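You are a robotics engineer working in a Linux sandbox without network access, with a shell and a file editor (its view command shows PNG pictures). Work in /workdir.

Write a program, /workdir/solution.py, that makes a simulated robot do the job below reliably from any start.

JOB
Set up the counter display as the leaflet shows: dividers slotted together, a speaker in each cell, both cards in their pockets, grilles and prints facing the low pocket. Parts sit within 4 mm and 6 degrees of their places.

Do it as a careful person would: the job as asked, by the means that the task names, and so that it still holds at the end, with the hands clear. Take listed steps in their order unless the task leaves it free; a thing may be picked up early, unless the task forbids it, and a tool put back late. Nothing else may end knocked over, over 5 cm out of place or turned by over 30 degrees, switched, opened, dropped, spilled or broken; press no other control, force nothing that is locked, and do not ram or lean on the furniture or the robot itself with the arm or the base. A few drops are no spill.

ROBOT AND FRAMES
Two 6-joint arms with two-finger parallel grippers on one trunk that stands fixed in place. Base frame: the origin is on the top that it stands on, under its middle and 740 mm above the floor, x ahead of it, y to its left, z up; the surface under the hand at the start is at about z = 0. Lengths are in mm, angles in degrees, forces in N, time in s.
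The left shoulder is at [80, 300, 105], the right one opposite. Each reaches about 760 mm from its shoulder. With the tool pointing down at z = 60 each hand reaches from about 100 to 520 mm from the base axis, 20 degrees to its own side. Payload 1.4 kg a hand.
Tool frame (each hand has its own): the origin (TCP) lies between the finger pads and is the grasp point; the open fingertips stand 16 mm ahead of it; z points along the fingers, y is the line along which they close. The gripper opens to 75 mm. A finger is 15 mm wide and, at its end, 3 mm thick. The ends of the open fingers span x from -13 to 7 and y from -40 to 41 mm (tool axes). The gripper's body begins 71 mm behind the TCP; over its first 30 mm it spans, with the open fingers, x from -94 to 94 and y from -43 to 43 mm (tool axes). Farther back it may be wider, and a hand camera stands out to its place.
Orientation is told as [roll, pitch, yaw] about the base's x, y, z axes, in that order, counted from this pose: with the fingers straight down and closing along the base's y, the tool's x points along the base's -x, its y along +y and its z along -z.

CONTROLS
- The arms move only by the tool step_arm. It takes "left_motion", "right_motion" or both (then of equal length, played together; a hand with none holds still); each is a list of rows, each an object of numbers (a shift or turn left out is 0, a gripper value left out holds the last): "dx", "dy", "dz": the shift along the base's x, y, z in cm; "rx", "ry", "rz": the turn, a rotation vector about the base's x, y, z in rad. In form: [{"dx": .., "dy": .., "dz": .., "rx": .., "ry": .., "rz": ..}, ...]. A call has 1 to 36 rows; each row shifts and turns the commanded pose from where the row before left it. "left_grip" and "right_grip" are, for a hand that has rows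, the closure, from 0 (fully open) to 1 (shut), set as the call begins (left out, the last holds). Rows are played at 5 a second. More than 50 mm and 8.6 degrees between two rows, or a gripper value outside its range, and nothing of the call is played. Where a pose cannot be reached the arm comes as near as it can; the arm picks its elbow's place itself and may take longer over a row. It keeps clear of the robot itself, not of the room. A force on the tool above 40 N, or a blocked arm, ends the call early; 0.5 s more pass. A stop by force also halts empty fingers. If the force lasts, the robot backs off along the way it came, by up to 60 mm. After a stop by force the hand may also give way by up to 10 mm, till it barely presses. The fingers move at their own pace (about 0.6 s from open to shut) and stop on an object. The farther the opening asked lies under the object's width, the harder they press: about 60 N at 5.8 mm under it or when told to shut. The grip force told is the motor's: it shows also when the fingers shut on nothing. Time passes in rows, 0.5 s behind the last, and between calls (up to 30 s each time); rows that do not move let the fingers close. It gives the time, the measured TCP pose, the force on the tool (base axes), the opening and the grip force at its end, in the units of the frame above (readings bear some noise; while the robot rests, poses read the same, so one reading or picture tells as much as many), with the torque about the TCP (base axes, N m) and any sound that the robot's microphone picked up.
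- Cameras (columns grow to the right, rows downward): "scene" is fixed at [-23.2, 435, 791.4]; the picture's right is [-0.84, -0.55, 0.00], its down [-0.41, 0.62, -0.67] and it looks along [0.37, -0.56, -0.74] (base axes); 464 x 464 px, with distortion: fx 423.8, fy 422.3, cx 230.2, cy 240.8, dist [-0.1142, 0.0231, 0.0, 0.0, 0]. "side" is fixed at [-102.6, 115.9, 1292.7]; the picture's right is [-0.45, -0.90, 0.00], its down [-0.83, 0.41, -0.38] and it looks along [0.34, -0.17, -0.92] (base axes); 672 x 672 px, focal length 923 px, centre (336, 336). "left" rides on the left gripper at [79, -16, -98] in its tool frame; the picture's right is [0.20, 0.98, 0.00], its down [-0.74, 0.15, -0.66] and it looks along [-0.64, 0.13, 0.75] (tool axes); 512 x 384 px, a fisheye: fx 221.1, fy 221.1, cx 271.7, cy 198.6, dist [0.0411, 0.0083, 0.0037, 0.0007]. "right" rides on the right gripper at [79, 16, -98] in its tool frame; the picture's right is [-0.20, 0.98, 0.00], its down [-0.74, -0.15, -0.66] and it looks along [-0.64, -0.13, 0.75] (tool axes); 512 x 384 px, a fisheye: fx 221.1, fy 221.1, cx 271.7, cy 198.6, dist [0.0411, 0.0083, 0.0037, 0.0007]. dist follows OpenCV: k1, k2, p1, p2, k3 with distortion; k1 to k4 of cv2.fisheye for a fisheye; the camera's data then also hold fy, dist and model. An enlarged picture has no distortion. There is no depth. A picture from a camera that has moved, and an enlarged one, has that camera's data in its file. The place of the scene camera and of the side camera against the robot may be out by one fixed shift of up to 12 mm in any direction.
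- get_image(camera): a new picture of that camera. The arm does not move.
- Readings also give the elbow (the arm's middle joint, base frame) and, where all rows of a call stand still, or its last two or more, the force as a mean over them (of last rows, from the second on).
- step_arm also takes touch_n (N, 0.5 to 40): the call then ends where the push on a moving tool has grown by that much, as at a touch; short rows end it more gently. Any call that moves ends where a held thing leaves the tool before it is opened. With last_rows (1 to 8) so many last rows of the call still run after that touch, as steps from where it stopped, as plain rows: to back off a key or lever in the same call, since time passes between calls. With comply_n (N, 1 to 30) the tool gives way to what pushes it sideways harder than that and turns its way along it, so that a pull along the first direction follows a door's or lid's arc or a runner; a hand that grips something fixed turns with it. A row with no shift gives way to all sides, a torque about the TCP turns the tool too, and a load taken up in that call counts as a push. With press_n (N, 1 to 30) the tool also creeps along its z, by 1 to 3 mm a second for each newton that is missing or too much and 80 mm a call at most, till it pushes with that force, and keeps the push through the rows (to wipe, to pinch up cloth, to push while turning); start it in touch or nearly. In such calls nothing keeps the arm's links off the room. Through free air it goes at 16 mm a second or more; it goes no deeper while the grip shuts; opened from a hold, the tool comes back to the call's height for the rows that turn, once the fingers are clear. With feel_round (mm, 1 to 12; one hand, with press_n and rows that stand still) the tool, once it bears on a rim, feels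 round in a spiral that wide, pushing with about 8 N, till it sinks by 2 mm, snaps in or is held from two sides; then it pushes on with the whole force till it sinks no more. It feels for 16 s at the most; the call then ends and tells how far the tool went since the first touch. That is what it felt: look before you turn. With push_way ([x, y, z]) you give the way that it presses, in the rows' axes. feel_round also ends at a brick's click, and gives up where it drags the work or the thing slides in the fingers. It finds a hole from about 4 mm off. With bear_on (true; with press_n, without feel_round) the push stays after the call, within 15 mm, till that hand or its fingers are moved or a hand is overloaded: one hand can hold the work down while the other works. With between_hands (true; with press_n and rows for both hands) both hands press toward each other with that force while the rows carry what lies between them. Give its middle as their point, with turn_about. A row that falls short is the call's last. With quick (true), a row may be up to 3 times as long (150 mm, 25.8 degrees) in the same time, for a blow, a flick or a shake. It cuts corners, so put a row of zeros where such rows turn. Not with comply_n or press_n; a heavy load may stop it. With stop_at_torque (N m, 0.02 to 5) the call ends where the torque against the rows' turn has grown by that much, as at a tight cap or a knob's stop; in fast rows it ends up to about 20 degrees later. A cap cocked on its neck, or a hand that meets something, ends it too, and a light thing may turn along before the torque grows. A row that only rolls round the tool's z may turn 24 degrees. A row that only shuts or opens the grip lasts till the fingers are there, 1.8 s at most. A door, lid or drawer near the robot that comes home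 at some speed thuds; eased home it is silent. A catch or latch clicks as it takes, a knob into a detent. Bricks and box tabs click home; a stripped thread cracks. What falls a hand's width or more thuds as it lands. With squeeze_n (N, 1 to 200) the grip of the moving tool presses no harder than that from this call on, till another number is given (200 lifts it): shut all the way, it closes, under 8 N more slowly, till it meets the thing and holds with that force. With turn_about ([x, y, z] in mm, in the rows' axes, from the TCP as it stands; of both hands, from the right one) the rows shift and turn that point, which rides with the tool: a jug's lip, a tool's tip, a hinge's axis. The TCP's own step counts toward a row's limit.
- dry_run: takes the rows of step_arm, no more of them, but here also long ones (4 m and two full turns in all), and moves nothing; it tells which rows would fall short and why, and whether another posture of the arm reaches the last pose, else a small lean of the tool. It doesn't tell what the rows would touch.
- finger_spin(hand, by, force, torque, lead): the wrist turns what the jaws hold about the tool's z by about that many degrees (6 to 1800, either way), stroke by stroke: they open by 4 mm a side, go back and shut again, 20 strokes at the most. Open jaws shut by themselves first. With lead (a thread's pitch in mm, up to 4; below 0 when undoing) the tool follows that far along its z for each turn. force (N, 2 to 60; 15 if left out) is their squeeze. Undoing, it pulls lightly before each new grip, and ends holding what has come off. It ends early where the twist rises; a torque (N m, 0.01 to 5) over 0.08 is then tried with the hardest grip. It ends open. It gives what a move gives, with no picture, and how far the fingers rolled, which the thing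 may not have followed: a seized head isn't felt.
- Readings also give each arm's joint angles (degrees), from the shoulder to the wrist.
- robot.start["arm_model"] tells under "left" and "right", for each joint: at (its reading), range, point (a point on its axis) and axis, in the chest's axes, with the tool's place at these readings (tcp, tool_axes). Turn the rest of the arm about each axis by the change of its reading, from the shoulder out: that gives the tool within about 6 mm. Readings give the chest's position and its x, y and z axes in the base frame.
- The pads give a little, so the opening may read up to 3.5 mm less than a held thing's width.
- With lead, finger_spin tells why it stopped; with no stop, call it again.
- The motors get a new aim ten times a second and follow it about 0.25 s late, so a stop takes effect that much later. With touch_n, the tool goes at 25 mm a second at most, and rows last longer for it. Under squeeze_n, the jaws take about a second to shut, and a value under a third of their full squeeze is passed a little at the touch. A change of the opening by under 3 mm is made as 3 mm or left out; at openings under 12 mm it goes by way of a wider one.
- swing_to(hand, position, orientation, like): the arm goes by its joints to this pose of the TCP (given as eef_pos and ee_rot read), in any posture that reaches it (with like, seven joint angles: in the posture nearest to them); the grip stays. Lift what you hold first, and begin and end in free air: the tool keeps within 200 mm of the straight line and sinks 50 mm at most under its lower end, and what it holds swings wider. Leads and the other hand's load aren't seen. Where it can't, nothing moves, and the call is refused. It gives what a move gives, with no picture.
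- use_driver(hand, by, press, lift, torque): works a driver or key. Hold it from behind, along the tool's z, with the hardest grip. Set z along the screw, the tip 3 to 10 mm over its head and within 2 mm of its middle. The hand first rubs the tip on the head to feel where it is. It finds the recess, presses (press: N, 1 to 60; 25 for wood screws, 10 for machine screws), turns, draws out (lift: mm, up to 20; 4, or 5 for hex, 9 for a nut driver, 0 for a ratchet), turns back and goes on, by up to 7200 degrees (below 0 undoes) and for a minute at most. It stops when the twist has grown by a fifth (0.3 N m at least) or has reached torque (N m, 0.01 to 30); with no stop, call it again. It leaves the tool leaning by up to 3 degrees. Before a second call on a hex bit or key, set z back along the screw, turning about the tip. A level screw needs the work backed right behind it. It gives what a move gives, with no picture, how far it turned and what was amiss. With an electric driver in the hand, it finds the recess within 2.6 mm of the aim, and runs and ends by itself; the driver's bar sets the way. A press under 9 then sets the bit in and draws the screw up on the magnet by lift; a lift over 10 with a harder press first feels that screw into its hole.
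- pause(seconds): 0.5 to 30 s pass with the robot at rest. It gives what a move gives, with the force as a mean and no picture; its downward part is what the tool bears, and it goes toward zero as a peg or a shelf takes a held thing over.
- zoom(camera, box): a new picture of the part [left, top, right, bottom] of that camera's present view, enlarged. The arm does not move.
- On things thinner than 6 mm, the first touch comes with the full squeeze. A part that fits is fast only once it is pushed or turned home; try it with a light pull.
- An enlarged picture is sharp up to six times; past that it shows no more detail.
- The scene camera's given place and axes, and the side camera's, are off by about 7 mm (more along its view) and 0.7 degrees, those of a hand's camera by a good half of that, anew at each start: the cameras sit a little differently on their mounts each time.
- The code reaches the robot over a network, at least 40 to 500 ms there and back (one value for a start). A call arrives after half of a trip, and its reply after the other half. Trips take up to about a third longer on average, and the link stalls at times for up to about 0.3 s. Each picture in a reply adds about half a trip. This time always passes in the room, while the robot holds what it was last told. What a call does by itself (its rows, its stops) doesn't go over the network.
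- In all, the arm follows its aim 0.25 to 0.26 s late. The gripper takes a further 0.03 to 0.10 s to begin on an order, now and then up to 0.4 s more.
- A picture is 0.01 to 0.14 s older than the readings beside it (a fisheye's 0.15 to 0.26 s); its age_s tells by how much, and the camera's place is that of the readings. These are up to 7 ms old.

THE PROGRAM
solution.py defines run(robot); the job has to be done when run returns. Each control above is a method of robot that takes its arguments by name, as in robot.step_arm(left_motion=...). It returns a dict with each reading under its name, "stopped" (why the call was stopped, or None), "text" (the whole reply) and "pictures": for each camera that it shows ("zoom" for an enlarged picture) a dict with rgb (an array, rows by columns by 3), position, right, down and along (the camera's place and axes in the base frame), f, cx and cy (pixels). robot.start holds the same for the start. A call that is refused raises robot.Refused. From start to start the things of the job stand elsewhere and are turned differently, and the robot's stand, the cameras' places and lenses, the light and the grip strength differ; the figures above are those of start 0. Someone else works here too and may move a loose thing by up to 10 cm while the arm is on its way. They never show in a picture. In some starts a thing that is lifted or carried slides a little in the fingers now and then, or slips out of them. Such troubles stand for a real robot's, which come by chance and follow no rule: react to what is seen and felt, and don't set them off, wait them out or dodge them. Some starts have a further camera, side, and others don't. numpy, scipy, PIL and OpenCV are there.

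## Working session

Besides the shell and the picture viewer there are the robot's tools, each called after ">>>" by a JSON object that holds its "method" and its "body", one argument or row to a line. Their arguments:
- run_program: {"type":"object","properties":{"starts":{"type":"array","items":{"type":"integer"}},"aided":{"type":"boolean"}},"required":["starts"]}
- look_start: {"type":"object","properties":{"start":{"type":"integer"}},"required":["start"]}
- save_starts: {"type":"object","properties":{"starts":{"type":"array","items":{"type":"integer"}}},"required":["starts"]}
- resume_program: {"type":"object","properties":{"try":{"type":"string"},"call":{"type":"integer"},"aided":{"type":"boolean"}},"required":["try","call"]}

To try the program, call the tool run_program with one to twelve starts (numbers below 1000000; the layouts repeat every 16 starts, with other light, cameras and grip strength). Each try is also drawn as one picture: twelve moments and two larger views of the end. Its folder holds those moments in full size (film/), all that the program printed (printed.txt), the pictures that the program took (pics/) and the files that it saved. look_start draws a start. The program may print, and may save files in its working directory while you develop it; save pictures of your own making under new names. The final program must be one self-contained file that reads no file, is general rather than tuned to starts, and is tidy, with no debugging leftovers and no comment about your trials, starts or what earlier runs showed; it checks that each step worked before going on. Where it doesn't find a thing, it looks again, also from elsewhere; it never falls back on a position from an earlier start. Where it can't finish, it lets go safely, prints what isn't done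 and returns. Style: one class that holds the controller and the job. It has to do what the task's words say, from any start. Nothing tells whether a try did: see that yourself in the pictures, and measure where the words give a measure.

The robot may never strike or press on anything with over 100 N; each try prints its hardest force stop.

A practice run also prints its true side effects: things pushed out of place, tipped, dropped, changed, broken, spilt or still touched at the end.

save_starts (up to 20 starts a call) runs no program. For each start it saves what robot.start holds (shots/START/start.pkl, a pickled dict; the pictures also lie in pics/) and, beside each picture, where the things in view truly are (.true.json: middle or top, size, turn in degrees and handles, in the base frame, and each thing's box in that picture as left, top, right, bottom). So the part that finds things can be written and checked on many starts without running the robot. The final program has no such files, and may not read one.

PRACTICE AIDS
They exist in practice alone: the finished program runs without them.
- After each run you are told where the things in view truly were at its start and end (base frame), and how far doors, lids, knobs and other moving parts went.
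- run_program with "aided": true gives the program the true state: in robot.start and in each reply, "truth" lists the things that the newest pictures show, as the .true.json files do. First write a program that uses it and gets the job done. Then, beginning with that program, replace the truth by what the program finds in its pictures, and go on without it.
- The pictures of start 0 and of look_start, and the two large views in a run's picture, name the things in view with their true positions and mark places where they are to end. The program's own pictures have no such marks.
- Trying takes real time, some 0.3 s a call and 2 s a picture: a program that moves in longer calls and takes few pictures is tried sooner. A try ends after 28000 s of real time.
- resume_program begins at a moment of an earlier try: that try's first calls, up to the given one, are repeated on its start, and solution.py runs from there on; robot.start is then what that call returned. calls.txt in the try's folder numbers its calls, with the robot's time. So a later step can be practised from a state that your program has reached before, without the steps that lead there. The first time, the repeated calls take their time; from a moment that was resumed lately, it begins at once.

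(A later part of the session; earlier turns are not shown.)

```bash
cd /workdir && cat src/a_geom.py src/b_shapes.py
```

```text
"""Sets up the counter display: dividers, speakers and cards go into the tray as the leaflet shows.

The arms' readings are degrees off, and the slots leave half a millimetre a side. So every move is
steered by the cameras: solid models are fitted to the edges in their pictures, and one Kalman
filter keeps the arms' errors and the places of all things. A planner picks grasps that serve both
ends of a move and, where there is none, adds a stop on the table or a pass from hand to hand.

Lengths are in mm and angles in degrees. A pose is a 4 x 4 matrix; most helpers also take stacks.
"""
import contextlib
import functools
import itertools
from types import SimpleNamespace as Rec

import cv2
import numpy as np
from scipy.ndimage import gaussian_filter1d
from scipy.sparse.csgraph import dijkstra
from scipy.spatial import ConvexHull
from scipy.spatial.distance import cdist
from scipy.spatial.transform import Rotation

norm = np.linalg.norm


# ---------------------------------------------------------------- poses

EYE = np.eye(4)


def shift(x=0., y=0., z=0.):
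    T = np.tile(EYE, np.broadcast(x, y, z).shape + (1, 1))
    T[..., 0, 3], T[..., 1, 3], T[..., 2, 3] = x, y, z
    return T


def turn(axis, angle):
    i, j = {'x': (1, 2), 'y': (2, 0), 'z': (0, 1)}[axis]
    T = np.tile(EYE, np.shape(angle) + (1, 1))
    T[..., i, i] = T[..., j, j] = np.cos(np.radians(angle))
    T[..., j, i] = np.sin(np.radians(angle))
    T[..., i, j] = -T[..., j, i]
    return T


def frame(x, y, z, origin):
    T = shift(*origin)
    T[:3, :3] = Rotation.from_matrix(np.column_stack([x, y, z])).as_matrix()
    return T


inv = np.linalg.inv


def apply(T, points):
    points = np.asarray(points, float)
    if points.ndim == 1:
        return T[..., :3, :3] @ points + T[..., :3, 3]
    return points @ np.swapaxes(T[..., :3, :3], -1, -2) + T[..., None, :3, 3]


def twist(v):
    """The pose of a shift v[:3] and a rotation vector v[3:]."""
    v = np.array(v, float)
    T = shift(v[..., 0], v[..., 1], v[..., 2])
    T[..., :3, :3] = Rotation.from_rotvec(v[..., 3:], degrees=True).as_matrix()
    return T


def untwist(T):
    return np.concatenate([T[..., :3, 3], Rotation.from_matrix(T[..., :3, :3]).as_rotvec(degrees=True)], -1)


def adjoint(T):
    """Takes a small twist from a frame to the one that it stands in."""
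    A = np.zeros((6, 6))
    A[:3, :3] = A[3:, 3:] = T[:3, :3]
    A[:3, 3:] = np.radians(np.cross(T[:3, 3], T[:3, :3].T).T)
    return A


def between(A, B, count):
    """Poses on the straight way from A to B, without A."""
    return A @ twist(np.linspace(0, untwist(inv(A) @ B), count + 1)[1:])


def angle_between(A, B):
    return np.degrees(np.arccos(np.clip(((A[..., :3, :3] * B[..., :3, :3]).sum((-1, -2)) - 1) / 2, -1, 1)))


# ---------------------------------------------------------------- the arms

SIDE = {'right': 1, 'left': -1}
OTHER = {'left': 'right', 'right': 'left'}
DOWN = np.diag([-1., 1., -1., 1.])
JOINT_MIN = np.array([-148, -88, 2, -88, 15, -118.])
JOINT_MAX = np.array([173, 118, 175, 88, 165, 118.])


def links(hand, q):
    """The frames of the six links and of the tool."""
    s, q = SIDE[hand], np.moveaxis(q, -1, 0)
    steps = (shift(60, -300 * s, 105) @ turn('z', s * q[0]), shift(20) @ turn('y', q[1]),
             shift(z=264) @ turn('y', q[2] - 90), shift(245, 0, 60) @ turn('y', q[3] - 90),
             shift(z=-74) @ turn('x', s * (90 - q[4])), turn('z', -s * q[5]), shift(-44, 0, -166.25) @ DOWN)
    return list(itertools.accumulate(steps, np.matmul))


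def fk(hand, q):
    return links(hand, q)[-1]


def ik(hand, T):
    """The joint angles for a tool pose; not numbers where it is too far."""
    s = SIDE[hand]
    x, y, z = np.moveaxis(apply(T, (-44, 0, -166.25)) - (60, -300 * s, 105), -1, 0)
    swing = np.degrees(np.arctan2(y, x))
    M = turn('z', -swing) @ T @ DOWN
    pitch, roll = np.arctan2(M[..., 0, 2], M[..., 2, 2]), -np.arcsin(np.clip(M[..., 1, 2], -1, 1))
    spin = np.arctan2(M[..., 1, 0], M[..., 1, 1])
    r, z = np.hypot(x, y) - 20 + 74 * np.sin(pitch), z + 74 * np.cos(pitch)
    d, upper, fore = np.hypot(r, z), 264., np.hypot(245, 60)
    with np.errstate(invalid='ignore'):
        shoulder = np.arctan2(r, z) - np.arccos((upper ** 2 + d ** 2 - fore ** 2) / (2 * upper * d))
        elbow = np.pi - np.arccos((upper ** 2 + fore ** 2 - d ** 2) / (2 * upper * fore)) + np.arctan2(60, 245)
    angles = (s * np.radians(swing), shoulder, elbow, pitch - shoulder - elbow + np.pi, np.pi / 2 - s * roll, -s * spin)
    return np.degrees(np.stack(angles, -1))


def joint_room(q):
    """Degrees left to the nearest joint stop, or to the stretched elbow."""
    room = np.minimum(np.minimum(q - JOINT_MIN, JOINT_MAX - q).min(-1), (q[..., 2] - 22) / 2)
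    return np.nan_to_num(room, nan=-99)


def read_pose(reply, hand):
    T = shift(*reply[hand + '_eef_pos'])
    T[:3, :3] = Rotation.from_euler('xyz', reply[hand + '_ee_rot'], degrees=True).as_matrix()
    return T @ DOWN


def looking(hand, bearing, reach, height, tilt, spin=0):
    """A tool pose about the arm's own base; bearing counts towards the other arm, tilt outwards."""
    s = SIDE[hand]
    return shift(60, -300 * s) @ turn('z', s * bearing) @ shift(reach, 0, height) @ turn('y', -tilt) @ turn('z', s * spin) @ DOWN


# ---------------------------------------------------------------- solid models

def solid(points, paint):
    """A convex solid with its planes, edges and triangles."""
    points = np.array(points, float)
    hull = ConvexHull(points)
    normals = hull.equations[:, :3]
    edges = [(*points[np.delete(hull.simplices[i], k)], normals[i], normals[j])
             for i, row in enumerate(hull.neighbors) for k, j in enumerate(row)
             if i < j and normals[i] @ normals[j] < .9995]
    planes = np.unique(hull.equations.round(5), axis=0)
    return Rec(points=points, paint=paint, normals=planes[:, :3], offsets=-planes[:, 3], edges=edges,
               triangles=points[hull.simplices], facing=normals, lo=points.min(0), hi=points.max(0))


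def box(x, y, z, paint):
    return solid(list(itertools.product(x, y, z)), paint)


def rounded(x, y, z, radius, paint):
    a, b = np.radians(np.meshgrid([0, 30, 60, 90], [0, 30, 60, 90])).reshape(2, -1)
    octant = np.unique(np.round([np.cos(a) * np.cos(b), np.sin(a) * np.cos(b), np.sin(b)], 6).T, axis=0)
    corners = zip(itertools.product(x, y, z), itertools.product((-1, 1), repeat=3))
    return solid(np.vstack([np.array(c) + (octant - 1) * radius * s for c, s in corners]), paint)


def buried(solids, points):
    return np.any([(points @ s.normals.T <= s.offsets).all(1) for s in solids], 0)


def spots_on(solids, paint, count=40):
    """Points strewn over the open faces of one paint, with their normals."""
    rng = np.random.default_rng(0)
    triangles, facing = (np.vstack([getattr(s, k) for s in solids if s.paint == paint]) for k in ('triangles', 'facing'))
    area = norm(np.cross(triangles[:, 1] - triangles[:, 0], triangles[:, 2] - triangles[:, 0]), axis=1)
    i = rng.choice(len(area), 20 * count, p=area / area.sum())
    points = np.einsum('nk,nki->ni', rng.dirichlet([1, 1, 1], len(i)), triangles[i])
    free = ~np.any([buried(solids, points + d * facing[i]) for d in (.05, 3, 6)], 0)
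    return points[free][:count], facing[i][free][:count]


def shape(solids, step=2.5, blocks=None):
    """Solids that move as one, with points along their edges and boxes to keep clear of.

    The first solid's paint is the one to look out for.
    """
    rows = []
    for part in solids:
        for a, b, n1, n2 in part.edges:
            length = norm(b - a)
            count = int(length / step + .6)
            rows += [(a + (b - a) * (k + .5) / count, (b - a) / length, n1, n2) for k in range(count)]
    points, along, n1, n2 = np.array(rows).transpose(1, 0, 2)
    one, two = (buried(solids, points + .04 * (n1 - n2) * s) for s in (1, -1))
    i = ~(one & two)
    blocks = np.array(blocks or [(s.lo, s.hi) for s in solids], float)
    paints = list(dict.fromkeys(s.paint for s in solids if s.paint is not UNKNOWN))
    return Rec(solids=solids, points=points[i], along=along[i], n1=n1[i], n2=n2[i], seam=(one != two)[i],
               spots={p: spots_on(solids, p, 80 if p == paints[0] else 30) for p in paints},
               blocks=blocks, lo=blocks[:, 0].min(0), hi=blocks[:, 1].max(0))


def cast(bodies, rays, up):
    """Distance and shaded paint of what unit rays from the origin hit; bodies are (shape, pose)."""
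    near, colour = np.full(len(rays), np.inf), np.full((len(rays), 3), np.nan)
    for model, T in bodies:
        origin, local = inv(T)[:3, 3], rays @ T[:3, :3]
        for part in model.solids:
            middle, radius = (part.lo + part.hi) / 2 - origin, norm(part.hi - part.lo) / 2
            i = np.flatnonzero(local @ middle > (np.sqrt(middle @ middle - radius ** 2) if norm(middle) > radius else -np.inf))
            if len(i):
                slope = part.normals @ local[i].T + 1e-12
                t = (part.offsets - part.normals @ origin)[:, None] / slope
                enters = np.where(slope < 0, t, -np.inf)
                enter = enters.max(0)
                hit = (enter < np.where(slope > 0, t, np.inf).min(0)) & (enter > 0) & (enter < near[i])
                light = .52 + .48 * np.maximum(part.normals[enters[:, hit].argmax(0)] @ (up @ T[:3, :3]), 0)
                near[i[hit]], colour[i[hit]] = enter[hit], light[:, None] * part.paint
    return near, colour


def distance_to(model, points):
    """Signed distance of points to the model's blocks."""
    gap = np.maximum(model.blocks[:, 0] - points[..., None, :], points[..., None, :] - model.blocks[:, 1])
    return (norm(np.maximum(gap, 0), axis=-1) + np.minimum(gap.max(-1), 0)).min(-1)


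# ---------------------------------------------------------------- the things of the job

NAVY, WHITE, GREY, SLATE, BLACK = (36, 54, 80), (205, 203, 194), (80, 79, 75), (62, 64, 66), (52, 55, 57)
BROWN, ORANGE, GOLD, AMBER = (175, 135, 90), (215, 92, 14), (175, 145, 35), (215, 115, 45)
PAINTS = {'red': (175, 45, 38), 'yellow': (205, 160, 20), 'blue': (40, 80, 160)}
UNKNOWN = (np.nan,) * 3
FLOOR = 4.


def tray_shape():
    """Its front, with the low pocket, is at -y. So are the grilles and the prints of the other things."""
    parts = [box((-113.5, 113.5), (-61.1, -58.1), (4, 30), NAVY), box((-113.5, 113.5), (58.1, 61.1), (4, 42), NAVY),
             box((-113.5, 113.5), (-61.1, 61.1), (0, 4), WHITE)]
    for s in (-1, 1):
        parts.append(box((s * 110.6, s * 113.5), (-58.1, 58.1), (4, 30), NAVY))
        parts += [box((s * 106.15, s * 110.6), (t * 2.1, t * 58.1), (4, 30), NAVY) for t in (-1, 1)]
    for t, half, top in ((1, 101.7, 42), (-1, 46.7, 18)):
        parts.append(box((-half - 3, half + 3), (t * 65.25, t * 68.25), (0, top), NAVY))
        parts.append(box((-half, half), (t * 61.1, t * 65.25), (0, 4), NAVY))
        parts += [box((s * half, s * (half + 3)), (t * 61.1, t * 65.25), (0, top), NAVY) for s in (-1, 1)]
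    return shape(parts)


def divider_shape(half, slots, upwards, paint):
    """A strip with slots through half of its height; their mouths are chamfered."""
    outlines = [[(-half, 0), (half, 0), (-half, 15), (half, 15)]]
    for a, b in zip((-half,) + slots, slots + (half,)):
        outlines.append([(x + s * (abs(x) < half) * d, z) for x, s in ((a, 1), (b, -1)) for d, z in ((1.9, 15), (1.9, 26), (3.8, 30))])
    return shape([solid([(x, y, z if upwards else 30 - z) for x, z in o for y in (-1.5, 1.5)], paint) for o in outlines],
                 2., [((-half, -1.5, 0), (half, 1.5, 30))])


def card_shape(half, bands):
    """A white card, printed on its front in bands of (bottom, top, paint)."""
    top = max(b[1] for b in bands)
    prints = [box((-half, half), (-1.5, -1.4), (lo, hi), paint) for lo, hi, paint in bands]
    return shape(prints + [box((-half, half), (-1.4, 1.5), (0, top), WHITE)], 2., [((-half, -1.5, 0), (half, 1.5, top))])


def speaker_shape(paint):
    knob = [(-9.25 + r * np.cos(a), r * np.sin(a), z) for a in np.radians(np.arange(0, 360, 22.5))
            for r, z in ((10.2, 56.9), (10.2, 65.5), (9.65, 66.45), (8.7, 67))]
    return shape([rounded((-33, 33), (-26, 27), (2.1, 56.9), 4.6, paint), solid(knob, SLATE),
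                  box((7.9, 18.9), (-5, 5.9), (56.9, 58.6), AMBER),
                  *(box((-29, 29), y, (6.85, 52.9), coat) for y, coat in (((-27, -26.9), BLACK), ((-26.9, -26), UNKNOWN)))],
                 2., [((-33, -27, 0), (33, 27, 56.9)), ((-19.5, -10.2, 56.9), (19, 10.2, 67))])


def rack_shape():
    parts = [box((-131.8, 131.8), (-60, 60), (0, 6), SLATE)]
    for y, top in ((-48, 17.7), (-16, 17.7), (16, 17.7), (48, 39.6)):
        parts += [box((x - 7.8, x + 7.8), (y + s * 1.95, y + s * 7.8), (6, top), SLATE) for x in (-95, -35, 35, 95) for s in (-1, 1)]
    return shape(parts, 3.)


def joined(bodies):
    return shape([solid(apply(T, s.points), s.paint) for model, T in bodies for s in model.solids], 3.)


# ---------------------------------------------------------------- the robot's own shape

TIP = 14.5
FINGER = np.array([(TIP, -6.5, 5.2, 0, 3), (-13.4, -30.5, 6.1, .9, 7.6), (-47.1, -59.7, 5.7, 2.9, 22.3), (-62, -94, 5.7, 4, 26)])
PALM = shape([box((-96, 8), (-66, 66), (-90, -54), UNKNOWN), box((-94, -10), (-34, 34), (-200, -90), UNKNOWN)], 50.,
             [((-96, -46, -90), (8, 46, -58)), ((-94, -34, -200), (-10, 34, -90)), ((-10, -32, -128), (102, 32, -88))])
LIMBS = {1: shape([box((-40, 40), (-45, 45), (-40, 300), UNKNOWN)], 50.),
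         2: shape([box((-40, 280), (-42, 42), (-30, 100), UNKNOWN)], 50.),
         3: shape([box((-35, 102), (-42, 42), (-110, 35), UNKNOWN)], 50.)}
TRUNK = shape([box((-60, 60), (-60, 60), (0, 45), UNKNOWN), box((-45, 40), (-40, 40), (0, 700), UNKNOWN)]
              + [box((15, 108), (y - w, y + w), (0, top), UNKNOWN) for y in (-300, 300) for w, top in ((100, 20), (52, 145))], 50.)


@functools.cache
def fingers_shape(opening):
    """FINGER lists sections across a finger: z, its back and front in x, its inner and outer face in y."""
    parts = []
    for s in (-1, 1):
        rings = [[(x, s * (opening / 2 + y), z) for x in (back, front) for y in (inner, outer)]
                 for z, back, front, inner, outer in FINGER]
        parts += [solid(a + b, GREY) for a, b in zip(rings, rings[1:])]
    return shape(parts, 2.)


@functools.cache
def finger_balls(opening):
    """Balls (x, y, z, radius) that fill the fingers, in the tool frame."""
    balls = []
    for z, count in ((13, 3), (9, 3), (5, 4), (0, 4), (-6, 4), (-13, 5), (-22, 5), (-33, 4), (-45, 4), (-56, 5)):
        back, front, inner, outer = (np.interp(-z, -FINGER[:, 0], FINGER[:, k]) for k in range(1, 5))
        r = (outer - inner) / 2
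        balls += [(x, s * (opening / 2 + inner + r), z, r + max(0, -z) / 15)
                  for x in np.linspace(back + r, front - r, count) for s in (-1, 1)]
    return np.array(balls)


def palm_balls(hand):
    """Balls around the gripper's body and its camera, with room to spare."""
    plate = [(x, y, -75, 19) for x in (-84, -57, -30, -4) for y in (-33, -11, 11, 33)]
    camera = [(85, 16 * SIDE[hand], -106, 24)] + [(x, x / 5 * SIDE[hand], -122 + x / 6, 13) for x in (5, 25, 45)]
    return np.array(plate + camera + [(-44, 0, z, 38) for z in (-105, -135, -165)] + [(-80, 0, -100, 24)], float)


LIMB_BALLS = {1: np.array([(0, 0, z, 45) for z in (150, 210, 264)], float),
              2: np.array([(x, 0, 60, 42) for x in (50, 100, 150, 200, 245)], float),
              3: np.array([(45, 0, -30, 42), (70, 0, -74, 44)], float)}


def arm_bodies(hand, q):
    """The shapes and poses of an arm, without its fingers."""
    frames = links(hand, q)
    return [(PALM, frames[-1])] + [(limb, frames[k]) for k, limb in LIMBS.items()]


def room(hand, q, opening, bodies, load=None, floor=0):
    """How far the fingers and the rest of an arm stay from the bodies, at each set of joint angles.

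    `load` holds balls in the tool frame; they count with the rest.
    """
    frames, fingers = links(hand, q), finger_balls(round(opening))
    carried = np.vstack([fingers, palm_balls(hand)] + ([] if load is None else [load]))
    groups = [(frames[-1], carried)] + [(frames[k], balls) for k, balls in LIMB_BALLS.items()]
    centres = np.concatenate([apply(F, balls[:, :3]) for F, balls in groups], 1)
    distance = centres[..., 2] - floor
    own = distance[:, :len(carried)]
    np.minimum(own, distance_to(LIMBS[1], apply(inv(frames[1]), centres[:, :len(carried)])), out=own)
    for model, T in bodies:
        local = apply(inv(T), centres.reshape(-1, 3)).reshape(centres.shape)
        near = ((local > model.lo - 75) & (local < model.hi + 75)).all(-1)
        distance[near] = np.minimum(distance[near], distance_to(model, local[near]))
    distance -= np.concatenate([balls[:, 3] for _, balls in groups])
    return distance[:, :len(fingers)].min(1), distance[:, len(fingers):].min(1)


def standoff(T):
    """Tool poses from which empty fingers come to T: backed off along the fingers, and above the speakers."""
    T = T @ shift(z=-45)
    return shift(z=np.maximum(100 - apply(T, (0, 0, TIP))[..., 2], 0)) @ T
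```

```bash
cd /workdir && cat src/c_vision.py src/d_parts.py
```

```text
# ---------------------------------------------------------------- pictures

BACKDROP = (75, 105, 85)
FIT_FLOOR = np.diag([.08, .08, .08, .04, .04, .04]) ** 2


def camera_pose(picture):
    return frame(picture['right'], picture['down'], picture['along'], picture['position'])


def project(view, points):
    """Pixels of points in the camera's frame."""
    return points[..., :2] / np.maximum(points[..., 2], norm(points, axis=-1) / 5)[..., None] * view.f + view.centre


def rays_of(view, pixels):
    rays = np.c_[(pixels - view.centre) / view.f, np.ones(len(pixels))]
    return rays / norm(rays, axis=1)[:, None]


def in_view(view, points, pixels):
    return ((points[..., 2] > .42 * norm(points, axis=-1)) & (pixels > 3).all(-1)
            & (pixels < np.array(view.image.shape[1::-1]) - 4).all(-1))


def sample(image, pixels):
    return cv2.remap(image, np.float32(pixels), None, cv2.INTER_LINEAR, borderMode=cv2.BORDER_REPLICATE)


def likeness(seen, paint):
    """From 0 to 1: how well seen colours go with a paint, in any shade and under a mild colour cast."""
    a, b = np.log(seen + 12.), np.log(np.asarray(paint) + 12.)
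    light = a.mean(-1) - b.mean(-1)
    a, b = a - a.mean(-1, keepdims=True), b - b.mean(-1, keepdims=True)
    depth = norm(b, axis=-1)
    along = (a * b).sum(-1) / (depth + 1e-6) - depth
    across = np.maximum(((a - b) ** 2).sum(-1) - along ** 2, 0)
    return np.exp(-.5 * ((light / .55) ** 2 + (along / (.13 + .3 * depth)) ** 2 + across / (.12 + .06 * depth) ** 2))


def paint_judge(view, model, others):
    """A function that tells, from 0 to 1, how well the picture shows the model's paints at poses in the camera's frame."""
    pixels = np.stack(np.meshgrid(*(np.arange(0, n, 4) for n in view.image.shape[1::-1])), -1)
    depth = cast(others, rays_of(view, pixels.reshape(-1, 2)), view.up)[0].reshape(pixels.shape[:2])
    depth = cv2.erode(np.float32(np.minimum(depth, 1e4)), np.ones((3, 3)))
    maps = {paint: np.float32(likeness(view.image, .8 * np.array(paint))) for paint in model.spots}

    def judge(poses, blur):
        total = weight = seen = facing = 0
        for paint, (spots, normals) in model.spots.items():
            points = apply(poses, spots)
            reach, pixels = norm(points, axis=-1), project(view, points)
            front = np.maximum(-((normals @ poses[:, :3, :3].swapaxes(1, 2)) * points).sum(-1) / reach, 0)
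            shown = front * in_view(view, points, pixels) * (sample(depth, pixels / 4) > reach - 15)
            match = (shown * sample(cv2.GaussianBlur(maps[paint], (0, 0), blur), pixels)).sum(1) / (shown.sum(1) + 1e-6)
            w = np.minimum(shown.sum(1), len(spots) / 10)
            total, weight, seen, facing = total + w * np.log(match + .03), weight + w, seen + shown.sum(1), facing + front.sum(1)
        return np.exp(total / (weight + 1e-6)) * np.clip(2.5 * seen / (facing + 1e-6) - .6, 0, 1)

    return judge, maps[next(iter(maps))] * (depth > 5000).repeat(4, 0).repeat(4, 1)[:len(view.image), :view.image.shape[1]]


def search(view, camera, model, rests, others, allowed):
    """The likeliest world poses of a model, as (score, pose), that lies in one of its rests at any place and turn."""
    rng, count = np.random.default_rng(0), 5000
    judge, marks = paint_judge(view, model, others)
    rows, columns = np.nonzero(marks > .35)
    if len(rows) < 30:
        return []
    spots = next(iter(model.spots.values()))[0]
    i = rng.integers(len(rows), size=4 * count)
    rays = rays_of(view, np.c_[columns[i], rows[i]]) @ camera[:3, :3].T
    poses = turn('z', rng.uniform(0, 360, len(i))) @ rests[rng.integers(len(rests), size=len(i))]
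    spot = np.einsum('nij,nj->ni', poses[:, :3, :3], spots[rng.integers(len(spots), size=len(i))]) + poses[:, :3, 3]
    poses[:, :3, 3] += camera[:3, 3] + rays * ((spot[:, 2] - camera[2, 3]) / np.minimum(rays[:, 2], -.01))[:, None] - spot
    poses = poses[(rays[:, 2] < -.1) & allowed(poses)][:count]
    if not len(poses):
        return []
    back, size = inv(camera), norm(model.points, axis=1).max()
    for keep, mm, blur in ((80, 9, 2.5), (50, 6, 1.5), (30, 3, 1.), (20, 1.5, .7)):
        poses = poses[np.argsort(-judge(back @ poses, blur))[:keep]]
        steps = rng.normal(0, mm, (3, len(poses), 20)) * (np.arange(20) > 0)
        trials = turn('z', np.degrees(steps[2] / size)) @ poses[:, None]
        trials[..., :3, 3] = poses[:, None, :3, 3] + np.stack([steps[0], steps[1], 0 * steps[0]], -1)
        scores = judge(back @ trials.reshape(-1, 4, 4), blur).reshape(-1, 20)
        poses, scores = trials[np.arange(len(poses)), scores.argmax(1)], scores.max(1)
    found = []
    for k in np.argsort(-scores):
        if all(norm(T[:3, 3] - poses[k, :3, 3]) > 25 or angle_between(T, poses[k]) > 25 for _, T in found):
            found.append((scores[k], poses[k]))
    return found


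def outline(view, model, T, others):
    """The model's edge points that the view should show, with the paints two pixels to either side."""
    points = apply(T, model.points)
    front1, front2 = (((n @ T[:3, :3].T) * points).sum(1) < 0 for n in (model.n1, model.n2))
    sharp = (model.n1 * model.n2).sum(1) < .75
    i = np.flatnonzero(((front1 != front2) | (front1 & sharp)) & in_view(view, points, project(view, points)))
    reach, pixels = norm(points[i], axis=1), project(view, points[i])
    tangent = project(view, points[i] + model.along[i] @ T[:3, :3].T) - pixels
    length, scale = norm(tangent, axis=1), view.f / points[i, 2]
    normal = tangent[:, ::-1] * (1, -1) / (length[:, None] + 1e-9)
    steps = np.array([0 * scale, .12 * scale, -.12 * scale, 2 + 0 * scale, -2 + 0 * scale])[..., None]
    near, paints = cast([(model, T)] + others, rays_of(view, (pixels + steps * normal).reshape(-1, 2)), view.up)
    near, paints = near.reshape(5, -1), paints.reshape(5, -1, 3)
    filled = np.where(np.isnan(paints), BACKDROP, paints)
    step = norm(filled[1] - filled[2], axis=1)
    alone = step + 10 > 1.5 * np.maximum(norm(filled[1] - filled[3], axis=1), norm(filled[2] - filled[4], axis=1))
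    strong = np.isinf(near[1:3]).any(0) | (step > 18 + .25 * norm(filled[1:3], axis=2).min(0))
    strong &= ~(np.isnan(paints[..., 0]) & np.isfinite(near))[1:].any(0)
    beside = near[1:3].min(0) - reach
    keep = (length > .12 * scale) & (near[0] > reach - .3) & (beside > -3) & (beside < 5) & alone & (strong | ~model.seam[i])
    in_corner = (front1 != front2)[i] & (near[1:3].max(0) < reach + 3)
    return Rec(points=model.points[i[keep]], pixels=pixels[keep], normal=normal[keep], strong=(strong & ~in_corner)[keep],
               paints=paints[3:, keep], scale=scale[keep])


def agreement(view, model, T, others):
    """From 0 to 1: how much of the model's worst paint the picture shows where it should."""
    shares, around = [], cv2.blur(view.image, (11, 11))
    for spots, _ in model.spots.values():
        points = apply(T, spots)
        reach, pixels = norm(points, axis=1), project(view, points)
        near, paint = cast([(model, T)] + others, points / reach[:, None], view.up)
        shown = (near > reach - .5) & in_view(view, points, pixels) & np.isfinite(paint[:, 0])
        seen, bleed = (sample(image, pixels[None])[0] for image in (view.image, around))
        shares.append((np.sum(likeness(seen, .8 * paint + .2 * bleed)[shown] > .12) + 3) / (shown.sum() + 3))
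    return min(shares)


def slopes(view, edge, T):
    """How far each edge point moves along its normal, in pixels, for a twist of the model."""
    points = apply(T, edge.points)
    pixels = project(view, points)
    G = np.stack([((project(view, points + .01 * e) - pixels) * edge.normal).sum(1) * 100 for e in T[:3, :3].T], 1)
    return np.hstack([G, np.radians(np.cross(edge.points, G))])


def candidates(view, edge, reach, count=5):
    """For each edge point the best steps in the picture along its normal: their offsets and their merits."""
    step = .5 if reach < 12 else 1.
    s = np.arange(-int(reach) - 4, int(reach) + 4.1, step)
    line = edge.pixels[:, None] + edge.normal[:, None] * s[:, None]
    tangent = edge.normal[:, None, ::-1] * (1, -1)
    profile = sum(sample(view.image, line + tangent * k) for k in (-2, -.7, .7, 2)) / 4
    rise = norm(gaussian_filter1d(profile, .8 / step, axis=1, order=1), axis=2) / step
    middle = rise[:, 1:-1]
    rows, k = np.nonzero((middle >= rise[:, :-2]) & (middle > rise[:, 2:]) & (middle > 1.5) & (np.abs(s[1:-1]) <= reach))
    k += 1
    gap = int(2 / step)
    seen = profile[rows, k + gap], profile[rows, k - gap]
    merit = rise[rows, k] / (rise[rows, k] + 2 + .04 * profile[rows, k].mean(1))
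    for colour, across, paint, other in zip(seen, seen[::-1], edge.paints[:, rows], edge.paints[::-1, rows]):
        match = np.max([likeness(colour, shade * paint * (1 - bleed) + bleed * across) * odds
                        for shade, odds in ((1, 1), (.3, .5)) for bleed in (0, .2)], 0)
        merit *= .03 + np.where(np.isnan(match), 1 - .7 * likeness(colour, other), match)
    low, top, high = (rise[rows, k + j] for j in (-1, 0, 1))
    offsets, merits = np.zeros((2,) + rise.shape)
    offsets[rows, k], merits[rows, k] = s[k] + step * .5 * (low - high) / (low - 2 * top + high), np.nan_to_num(merit)
    best = np.argsort(-merits, axis=1)[:, :count]
    return np.take_along_axis(offsets, best, 1), np.take_along_axis(merits, best, 1)


def fit(view, model, prior, spread, others, start=None):
    """The model's pose in the camera's frame, from a prior pose with the covariance `spread` of its twist.

    It looks for edges up to some 15 mm from `start`. It gives the pose, the twist of it that the edges
    alone would add, its covariance, and the share of edges found; None if too few edges should show.
    """
    T, stiff, rng = prior if start is None else start, inv(spread), np.random.default_rng(0)
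    for turn_number in range(6):
        edge = outline(view, model, T, others)
        if edge.strong.sum() < 20:
            return None
        J = slopes(view, edge, T)
        if turn_number == 0:
            cloud = inv(stiff + J.T @ J / (2 + 3 * edge.scale.mean()) ** 2 / len(J) + np.diag([0, 0, 0, 1, 1, 1]) / 8 ** 2)
        wobble = np.sqrt(np.percentile(((J @ cloud) * J).sum(1), 90))
        last = wobble < 1.2 or turn_number == 5
        offsets, merits = candidates(view, edge, np.clip(3 * wobble, 3, 70))
        merits *= np.where(edge.strong, 1, .5)[:, None]
        pull = untwist(inv(prior) @ T)
        use = np.arange(0, len(J), 1 if last else 1 + len(J) // 400)
        tries = np.zeros((1, 6)) if last else np.vstack([np.zeros(6), rng.normal(size=(23, 6)) @ np.linalg.cholesky(cloud).T])
        blurs = [1.5, 1., .8, .6, .6] if last else np.repeat(np.geomspace(max(wobble / 1.5, 1.5), max(wobble / 10, .8), 5), 3)
        for blur in blurs:
            miss = offsets[use] - (tries @ J[use].T)[..., None]
            near = merits[use] * np.exp(-.5 * (miss / blur) ** 2)
            total = near.sum(2) + .03
            weight = min(1, 150 / len(use)) / (blur ** 2 + (.08 * edge.scale[use]) ** 2)
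            info = (J[use].T * (weight * near.sum(2) / total)[:, None]) @ J[use]
            slope = (weight * (near * miss).sum(2) / total) @ J[use]
            score = np.log(total).sum(1) * min(1, 150 / len(use)) - .5 * (((tries + pull) @ stiff) * (tries + pull)).sum(1)
            steps = np.linalg.solve(info + stiff, (slope - (tries + pull) @ stiff)[..., None])[..., 0]
            tries += steps
        T = T @ twist(tries[score.argmax()])
        if last:
            found = (merits * (np.abs(miss[0]) < .8 + .15 * edge.scale[:, None])).max(1) > .06
            spread = inv(info[0] + 1e-3 * np.eye(6))
            return Rec(pose=T, offset=spread @ (slope[0] - info[0] @ steps[0]), spread=6 * spread + FIT_FLOOR,
                       share=found[edge.strong].mean(), paint=agreement(view, model, T, others), count=int(edge.strong.sum()))
        cloud = cloud * max(.05 if wobble > 4 else 0, (.9 / wobble) ** 2)


# ---------------------------------------------------------------- the parts and their places

TILTS = (0, 10, 20, 30, 40, 50, 60, 75, 90, 120, 150)
HALF_TURNS = turn('z', np.array([0, 180]))
ON_ANY_SIDE = np.array([EYE, turn('x', 90), turn('x', -90), turn('y', 90), turn('y', -90)])


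def grasps_on(model, across, tips):
    """Tool poses in a part's frame. The fingers close along y of `across`; their tips are at (x, z, cost)."""
    width = np.abs(across[:3, 1]) @ (model.hi - model.lo)
    grasps = []
    for (x, z, cost), tilt, flip in itertools.product(tips, sorted({180, *TILTS, *(-t for t in TILTS)}), (0, 180)):
        G = across @ shift(x, 0, z) @ turn('y', tilt) @ turn('z', flip) @ DOWN @ shift(z=-TIP)
        palm = np.vstack([palm_balls(hand) for hand in SIDE])
        if ((distance_to(model, apply(G, palm[:, :3])) > palm[:, 3] - 4).all()
                and distance_to(model, apply(G, (0, 0, TIP - 7))) < 0 < distance_to(model, apply(G, (0, 0, TIP - 48)))):
            grasps.append((G, width, cost))
    return grasps


def kind(model, grasps, rests=EYE[None], alike=EYE[None]):
    """A kind of part: how it may be held, may rest on the table, and may be turned without looking different."""
    lo, hi = model.lo, model.hi
    grid = [np.linspace(a, b, 2 + int((b - a) / 25)) for a, b in zip(lo, hi)]
    corners = np.array(list(itertools.product(*zip(lo, hi))))
    poses, widths, costs = map(np.array, zip(*grasps)) if grasps else ((),) * 3
    return Rec(model=model, grasps=poses, widths=widths, costs=costs, rests=shift(z=-apply(rests, corners)[..., 2].min(1)) @ rests, alike=alike,
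               balls=np.array([(*p, 0) for p in itertools.product(*grid)]), feet=corners[::2])


def strip_kind(model, xs, zs, lever, **more):
    return kind(model, grasps_on(model, EYE, [(x, z, (x / lever) ** 2) for x in sorted({*xs, *(-x for x in xs)}) for z in zs]), **more)


def speaker_kind(paint):
    model = speaker_shape(paint)
    tips = [(0, 31, 0), (0, 39.5, .3), (0, 44, .6)]
    return kind(model, grasps_on(model, EYE, tips) + grasps_on(model, turn('z', 90), [(x, z, c + .4) for x, z, c in tips]), ON_ANY_SIDE)


KINDS = {
    'tray': kind(tray_shape(), []),
    'rack': kind(rack_shape(), []),
    'long divider': strip_kind(divider_shape(110, (-35.75, 35.75), True, WHITE), (0, 15, 60, 95), (16,), 20, alike=HALF_TURNS),
    'short divider': strip_kind(divider_shape(57.5, (0,), False, BROWN), (14, 24, 44), (16,), 25, alike=HALF_TURNS),
    'header card': strip_kind(card_shape(100, [(65, 135, ORANGE), (0, 65, NAVY)]), (0, 40, 80), (25, 70, 110), 50),
    'price card': strip_kind(card_shape(45, [(0, 36, GOLD)]), (0, 32), (12, 27), 30),
    **{colour + ' speaker': speaker_kind(paint) for colour, paint in PAINTS.items()}}

IN_RACK = {'header card': shift(0, 48, 6), 'price card': shift(65, -16, 6), 'long divider': shift(0, 16, 6),
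           'short divider 1': shift(-71, -48, 6), 'short divider 2': shift(71, -48, 6)}
SPEAKERS = [f'{colour} speaker {k}' for colour in PAINTS for k in (1, 2)]


def place(kind_name, pose, depth, entry, aside, guide, gape, pitch=0, release=EYE):
    """A place in the tray. Its part is let go at `release` from its pose, and is then `depth` below the rim.

    The part comes in from `entry` above that, and on its way down keeps `aside` (along the tray's y) of taller things.
    It passes the rim pushed by `guide` against a wall that stands higher, or with one end lower by a `pitch`.
    To let go, the fingers open by `gape`.
    """
    return Rec(kind=kind_name, pose=pose, release=pose @ release, depth=depth, entry=entry, aside=aside, guide=guide, gape=gape,
               pitch=pitch, part=None)


def steps():
    """The places, by the leaflet's steps."""
    return [[place('long divider', shift(z=FLOOR), 26, 60, 0, 0, 15, 2.3)],
            [place('short divider', shift(x, 0, FLOOR) @ turn('z', 90), 26, 60, -3, 2, 15) for x in (-35.75, 35.75)],
            *([place(colour + ' speaker', shift(x, y, FLOOR), 26, 82, -3, guide, 4) for colour, x in zip(PAINTS, (-71.8, 0, 71.8))]
              for y, guide in ((29.8, 1), (-29.8, 0))),
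            [place('header card', shift(0, 63.2, FLOOR), 38, 56, 14, 0, 15, 2.3)],
            [place('price card', shift(0, -63.2, FLOOR), 8, 50, -9, 2, 4.5, 0, shift(z=10) @ turn('x', 6) @ shift(z=-4))]]


def air_stops(model, farthest):
    """Poses between the arms at which a part may change hands."""
    x, y, z, yaw, pitch, roll = np.random.default_rng(0).uniform((200, -90, 150, 0, -40, -50), (370, 90, 260, 360, 40, 50), (1200, 6)).T
    poses = shift(x, y, z) @ turn('z', yaw) @ turn('x', roll) @ turn('y', pitch) @ shift(*-(model.lo + model.hi) / 2)
    points = apply(poses, model.points[::10])
    return poses[(points[..., 2].min(1) > 100) & (points[..., 0].max(1) < farthest)]


def hands_apart(giver, given, taken):
    """The room between the two hands for each pair of grasps on one part."""
    a, b = (np.vstack([finger_balls(10)[::3], palm_balls(hand)]) for hand in (giver, OTHER[giver]))
    theirs, radii = apply(taken, b[:, :3]).reshape(-1, 3), np.tile(b[:, 3], len(taken))
    return np.array([((cdist(apply(G, a[:, :3]), theirs) - a[:, 3:]).min(0) - radii).reshape(len(taken), -1).min(1) for G in given])


def barrier(margin, enough):
    """A cost that is nothing for enough margin, and endless for none."""
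    return np.where(margin > 0, np.maximum(enough / np.maximum(margin, 1e-3) - 1, 0), np.inf)
```

```bash
cd /workdir && cat src/e_filter.py
```

```text
# ---------------------------------------------------------------- the controller and the job

# Standard deviations: per joint, or of x, y, z and the turns about them.
JOINT_ZERO = (2, 2, 2, 2, 2, 2)
JOINT_PLAY = np.array([.22, .25, .25, .3, .3, .3])
ANYWHERE = (40, 40, .3, .1, .1, 20)
NUDGED = (5, 5, 0, 0, 0, 3)
SETTLED = (1, 1, 2, 1, 1, 1.5)
RACKED = (3, .3, .2, .3, .1, .2)
GRIPPED = (2.5, .3, 2.5, 1.2, 3, .7)

PLAY_SPAN = np.array([7, 25, 25, 25, 25, 25])
FRICTION = np.array([.2, .55, .45, .3, .3, .3])
BACKLASH = np.array([.16, 0, 0, 0, 0, 0])
MOST_MOVES, MOST_TROUBLES = 90, 15
HAND_ZOOM = [110, 0, 410, 300]
WATCH_RADIUS = 115


class DisplayJob:
    """The controller and the job. A step that goes wrong raises RuntimeError, and is then planned anew."""

    def __init__(self, robot):
        self.robot, self.steps, self.rng = robot, steps(), np.random.default_rng(0)
        self.x, self.P, self.nodes, self.arms, self.last_camera = np.zeros(0), np.zeros((0, 0)), {}, {}, None
        pictures = robot.start['pictures']
        for hand in SIDE:
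            T = read_pose(robot.start, hand)
            self.arms[hand] = Rec(read=ik(hand, T), command=T, slack=np.zeros(6), opening=robot.start[hand + '_grip_width'],
                                  zero=self.grow(JOINT_ZERO), play=self.grow(JOINT_PLAY), load=None, grasp=None, watching=None)
            self.add(hand + ' camera', hand, inv(T) @ camera_pose(pictures[hand]), (2.5, 2.5, 4, .4, .4, .4))
            self.add(hand + ' fingers', hand, EYE, (.2, .1, .2, .1, .1, .1))
        self.fixed = {camera: [0, 0, *p['rgb'].shape[1::-1]] for camera, p in pictures.items() if camera not in SIDE}
        for camera in self.fixed:
            self.add(camera + ' camera', None, camera_pose(pictures[camera]), (7, 7, 12, .7, .7, .7))
        self.things = ['tray', 'rack', *IN_RACK, *SPEAKERS]
        for name in self.things:
            self.add(name, *(('rack', IN_RACK[name], RACKED) if name in IN_RACK else (None, None, ANYWHERE)))

    # ------------------------------------------------------------ what is where

    def grow(self, sigmas):
        """Adds six unknowns to the filter."""
        block = slice(len(self.x), len(self.x) + 6)
        self.x, self.P = np.pad(self.x, (0, 6)), np.pad(self.P, (0, 6))
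        self.P[block, block] = np.diag(sigmas) ** 2
        return block

    def add(self, name, parent, base, sigmas):
        """A node stands at base, times a twist in the filter, in its parent's frame. Without a base it is lost."""
        kind = KINDS.get(name.rstrip(' 12'))
        self.nodes[name] = Rec(parent=parent, base=base, block=self.grow(sigmas), kind=kind, missed=False, fallen=False, source=None,
                               snags=kind and {hand: np.zeros(len(kind.grasps)) for hand in SIDE})

    def put(self, name, parent, base, sigmas):
        node = self.nodes[name]
        node.parent, node.base = parent, base
        self.x[node.block] = self.P[node.block] = self.P[:, node.block] = 0
        self.loosen(name, sigmas)

    def lose(self, name):
        node = self.nodes[name]
        node.parent, node.base, node.fallen = None, None, True

    def doubt(self, name, sigmas):
        """The covariance of a node's twist for moves along its parent's axes. A held thing turns about the fingertips."""
        node = self.nodes[name]
        A = adjoint(inv(node.base) @ shift(*((0, 0, TIP - 5) if node.parent in SIDE else node.base[:3, 3])))
        return A @ np.diag(sigmas) ** 2 @ A.T

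    def loosen(self, name, sigmas):
        block = self.nodes[name].block
        self.P[block, block] += self.doubt(name, sigmas)

    def joints(self, hand):
        arm = self.arms[hand]
        return arm.read + arm.slack + self.x[arm.zero] + self.x[arm.play]

    def locate(self, name):
        """The world pose of a node or a hand, and how its twist in the world depends on the filter's unknowns."""
        if name is None or name in SIDE:
            J = np.zeros((6, len(self.x)))
            if name is None:
                return EYE, J
            frames, s = links(name, self.joints(name)), SIDE[name]
            axes = [adjoint(F)[:, k] * sign for F, k, sign in zip(frames, (5, 4, 4, 4, 3, 5), (s, 1, 1, 1, -s, -s))]
            J[:, self.arms[name].zero] = J[:, self.arms[name].play] = np.transpose(axes)
            return frames[-1], J
        node = self.nodes[name]
        T, J = self.locate(node.parent)
        T = T @ node.base @ twist(self.x[node.block])
        J[:, node.block] = adjoint(T)
        return T, J

    def pose(self, name, seen_from=None):
        return inv(self.locate(seen_from)[0]) @ self.locate(name)[0]

    def relative(self, camera, name):
        """A thing's pose in a camera's frame, how its twist depends on the unknowns, and that twist's covariance."""
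        (C, by_camera), (T, by_thing) = self.locate(camera), self.locate(name)
        H = adjoint(inv(T)) @ (by_thing - by_camera)
        return inv(C) @ T, H, H @ self.P @ H.T

    def known(self, name):
        node = self.nodes.get(name)
        return node is None or node.base is not None and self.known(node.parent)

    def contents(self, name):
        return [thing for thing in self.things if self.nodes[thing].parent == name]

    def model(self, name):
        node = self.nodes[name]
        return node.kind.model if node.kind else fingers_shape(round(max(self.arms[node.parent].opening, 0), 1))

    def bodies(self, skip=(), hands=SIDE):
        """The shapes and world poses of all known things and of the robot."""
        names = [*self.things, *(hand + ' fingers' for hand in hands)]
        bodies = [(self.model(name), self.pose(name)) for name in names if name not in skip and self.known(name)]
        return bodies + [body for hand in hands for body in arm_bodies(hand, self.joints(hand))] + [(TRUNK, EYE)]

    def note_joints(self, hand, read):
        """The part of a joint's error that is not constant is forgotten as the joint turns."""
        arm = self.arms[hand]
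        keep = np.exp(-np.abs(read - arm.read) / PLAY_SPAN)
        self.x[arm.play] *= keep
        self.P[arm.play] *= keep[:, None]
        self.P[:, arm.play] *= keep
        self.P[arm.play, arm.play] += np.diag(JOINT_PLAY ** 2 * (1 - keep ** 2))
        arm.slack, arm.read = np.clip(arm.slack - read + arm.read, -BACKLASH, BACKLASH), read

    def surprise(self, view, name, found):
        """The squared Mahalanobis distance of a fitted pose from the expected one."""
        T, _, spread = self.relative(view.camera, name)
        miss = found.offset - untwist(inv(found.pose) @ T)
        return miss @ np.linalg.solve(spread + found.spread, miss)

    def update(self, view, name, found):
        before = self.x.copy()
        for _ in range(3):
            T, H, spread = self.relative(view.camera, name)
            gain = self.P @ H.T @ inv(spread + found.spread)
            self.x = before + gain @ (found.offset - untwist(inv(found.pose) @ T) - H @ (before - self.x))
        P = self.P - gain @ H @ self.P
        self.P = (P + P.T) / 2

    # ------------------------------------------------------------ seeing

    def middle(self, name):
        return apply(self.pose(name), (self.model(name).lo + self.model(name).hi) / 2)

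    def zoom_box(self, hand):
        """The part of a hand's fisheye picture that shows the thing that it watches, or else its fingers."""
        name, lens = self.arms[hand].watching, self.robot.start['pictures'][hand]
        if not name or not self.known(name):
            return HAND_ZOOM
        point = apply(inv(self.pose(hand + ' camera')), self.middle(name))
        half = np.clip(lens['f'] * np.arctan(WATCH_RADIUS / norm(point)), 45, 110)
        centre = (lens['cx'], lens['cy']) + lens['f'] * np.arccos(point[2] / norm(point)) * point[:2] / norm(point[:2])
        centre = np.clip(centre, half, np.array(lens['rgb'].shape[1::-1]) - half)
        return np.r_[centre - half, centre + half].round().astype(int).tolist()

    def picture(self, camera):
        box = self.fixed.get(camera) or self.zoom_box(camera)
        picture = self.robot.zoom(camera=camera, box=box)['pictures']['zoom']
        if camera in SIDE:
            self.note_joints(camera, ik(camera, camera_pose(picture) @ inv(self.nodes[camera + ' camera'].base)))
        view = Rec(camera=camera + ' camera', image=np.asarray(picture['rgb'], np.float32), f=picture['f'],
                   centre=np.array([picture['cx'], picture['cy']]) - .5, up=self.pose(camera + ' camera')[2, :3])
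        self.last_camera = view.camera
        return view

    def others(self, view, skip):
        back = inv(self.pose(view.camera))
        return [(model, back @ T) for model, T in self.bodies(skip)]

    def insight(self, hand, tool, names):
        """How much the hand's camera would show of these things from a tool pose, beyond what the last picture did."""
        camera = tool @ self.pose(hand + ' camera', hand)
        back, merit = inv(camera), 1
        point = apply(back, self.middle(names[0]))
        f = 256 * point[2] / WATCH_RADIUS
        view = Rec(image=np.empty((512, 512, 0)), f=f, centre=256 - f * point[:2] / point[2], up=camera[2, :3])
        for name in names:
            others = self.bodies([name], [OTHER[hand]]) + [(fingers_shape(75), tool), (PALM, tool)]
            edge = outline(view, self.model(name), back @ self.pose(name), [(model, back @ T) for model, T in others])
            J = slopes(view, edge, back @ self.pose(name))[edge.strong]
            merit *= np.linalg.slogdet(np.eye(6) + self.relative(self.last_camera, name)[2] @ J.T @ J)[1] * min(len(J) / 60, 1)
        return merit

    def track(self, view, name):
        """Fits a thing near where it should be. Gives the share of its edges found, 0 if it isn't there, or None if out of sight."""
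        parent = self.nodes[name].parent
        leeway = GRIPPED if parent in SIDE else SETTLED if parent else NUDGED
        prior, _, spread = self.relative(view.camera, name)
        model, others = self.model(name), self.others(view, [name])
        found = fit(view, model, prior, spread + self.doubt(name, leeway) / 100, others)
        if found is None:
            return None
        if parent not in SIDE and np.trace(spread[:3, :3]) > 9 ** 2:
            return 0
        for width, enough in ((1, .97), (9, .8))[:2 if parent else 1]:
            if found.share < enough and name in self.things:
                wider = fit(view, model, prior, spread + self.doubt(name, leeway) * width, others)
                if wider and wider.share > found.share + .03 * width ** .5:
                    found = wider
        least = .68 if not parent and name not in SPEAKERS else .45 if parent in SIDE and name in SPEAKERS else .6
        if found.share < least or found.paint < .25:
            return 0
        for width in (1, 3):
            if name in self.things and self.surprise(view, name, found) > 30:
                self.loosen(name, np.multiply(leeway, width))
        if self.surprise(view, name, found) > 60:
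            return 0
        self.update(view, name, found)
        return found.share

    def hunt(self, view, name):
        """Searches a whole picture for a thing that rests on the table, with all that it holds."""
        node, group = self.nodes[name], [name, *self.contents(name)]
        members = [(self.model(thing), EYE if thing == name else self.nodes[thing].base) for thing in group]
        model = joined(members[1:] + members[:1] if name == 'rack' else members) if group[1:] else self.model(name)
        taken = [(self.model(t), self.pose(t)) for t in self.things if t not in group and self.known(t) and not self.nodes[t].parent]

        def allowed(poses):
            middle = apply(poses, node.kind.model.points.mean(0))
            free = [distance_to(other, apply(inv(T), middle)) > 15 for other, T in taken]
            return np.all([middle[:, 0] > 0, middle[:, 0] < 750, np.abs(middle[:, 1]) < 560, *free], 0)

        camera, others = self.pose(view.camera), self.others(view, group)
        by_camera, best = self.locate(view.camera)[1], None
        for score, T in search(view, camera, model, node.kind.rests[:None if node.fallen else 1], others, allowed)[:3]:
            H, A = adjoint(inv(T)) @ by_camera, adjoint(inv(T) @ shift(*T[:3, 3]))
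            spread, found = H @ self.P @ H.T + A @ np.diag(ANYWHERE) ** 2 @ A.T, None
            for _ in range(3 * (score > .25)):
                found = fit(view, model, inv(camera) @ T, spread, others, found and found.pose)
                if not found:
                    break
                merit = found.share + (found.paint + score) / 3
                if found.share > .78 and found.paint > .4 and found.count > 80 and (not best or merit > best[0]):
                    best = merit, T, found
                if not .35 < found.share < .87:
                    break
        if best:
            if node.parent or not self.known(name) or self.surprise(view, name, best[2]) > 30:
                self.put(name, None, best[1], ANYWHERE)
            self.update(view, name, best[2])
        return best[2].share if best else 0
```

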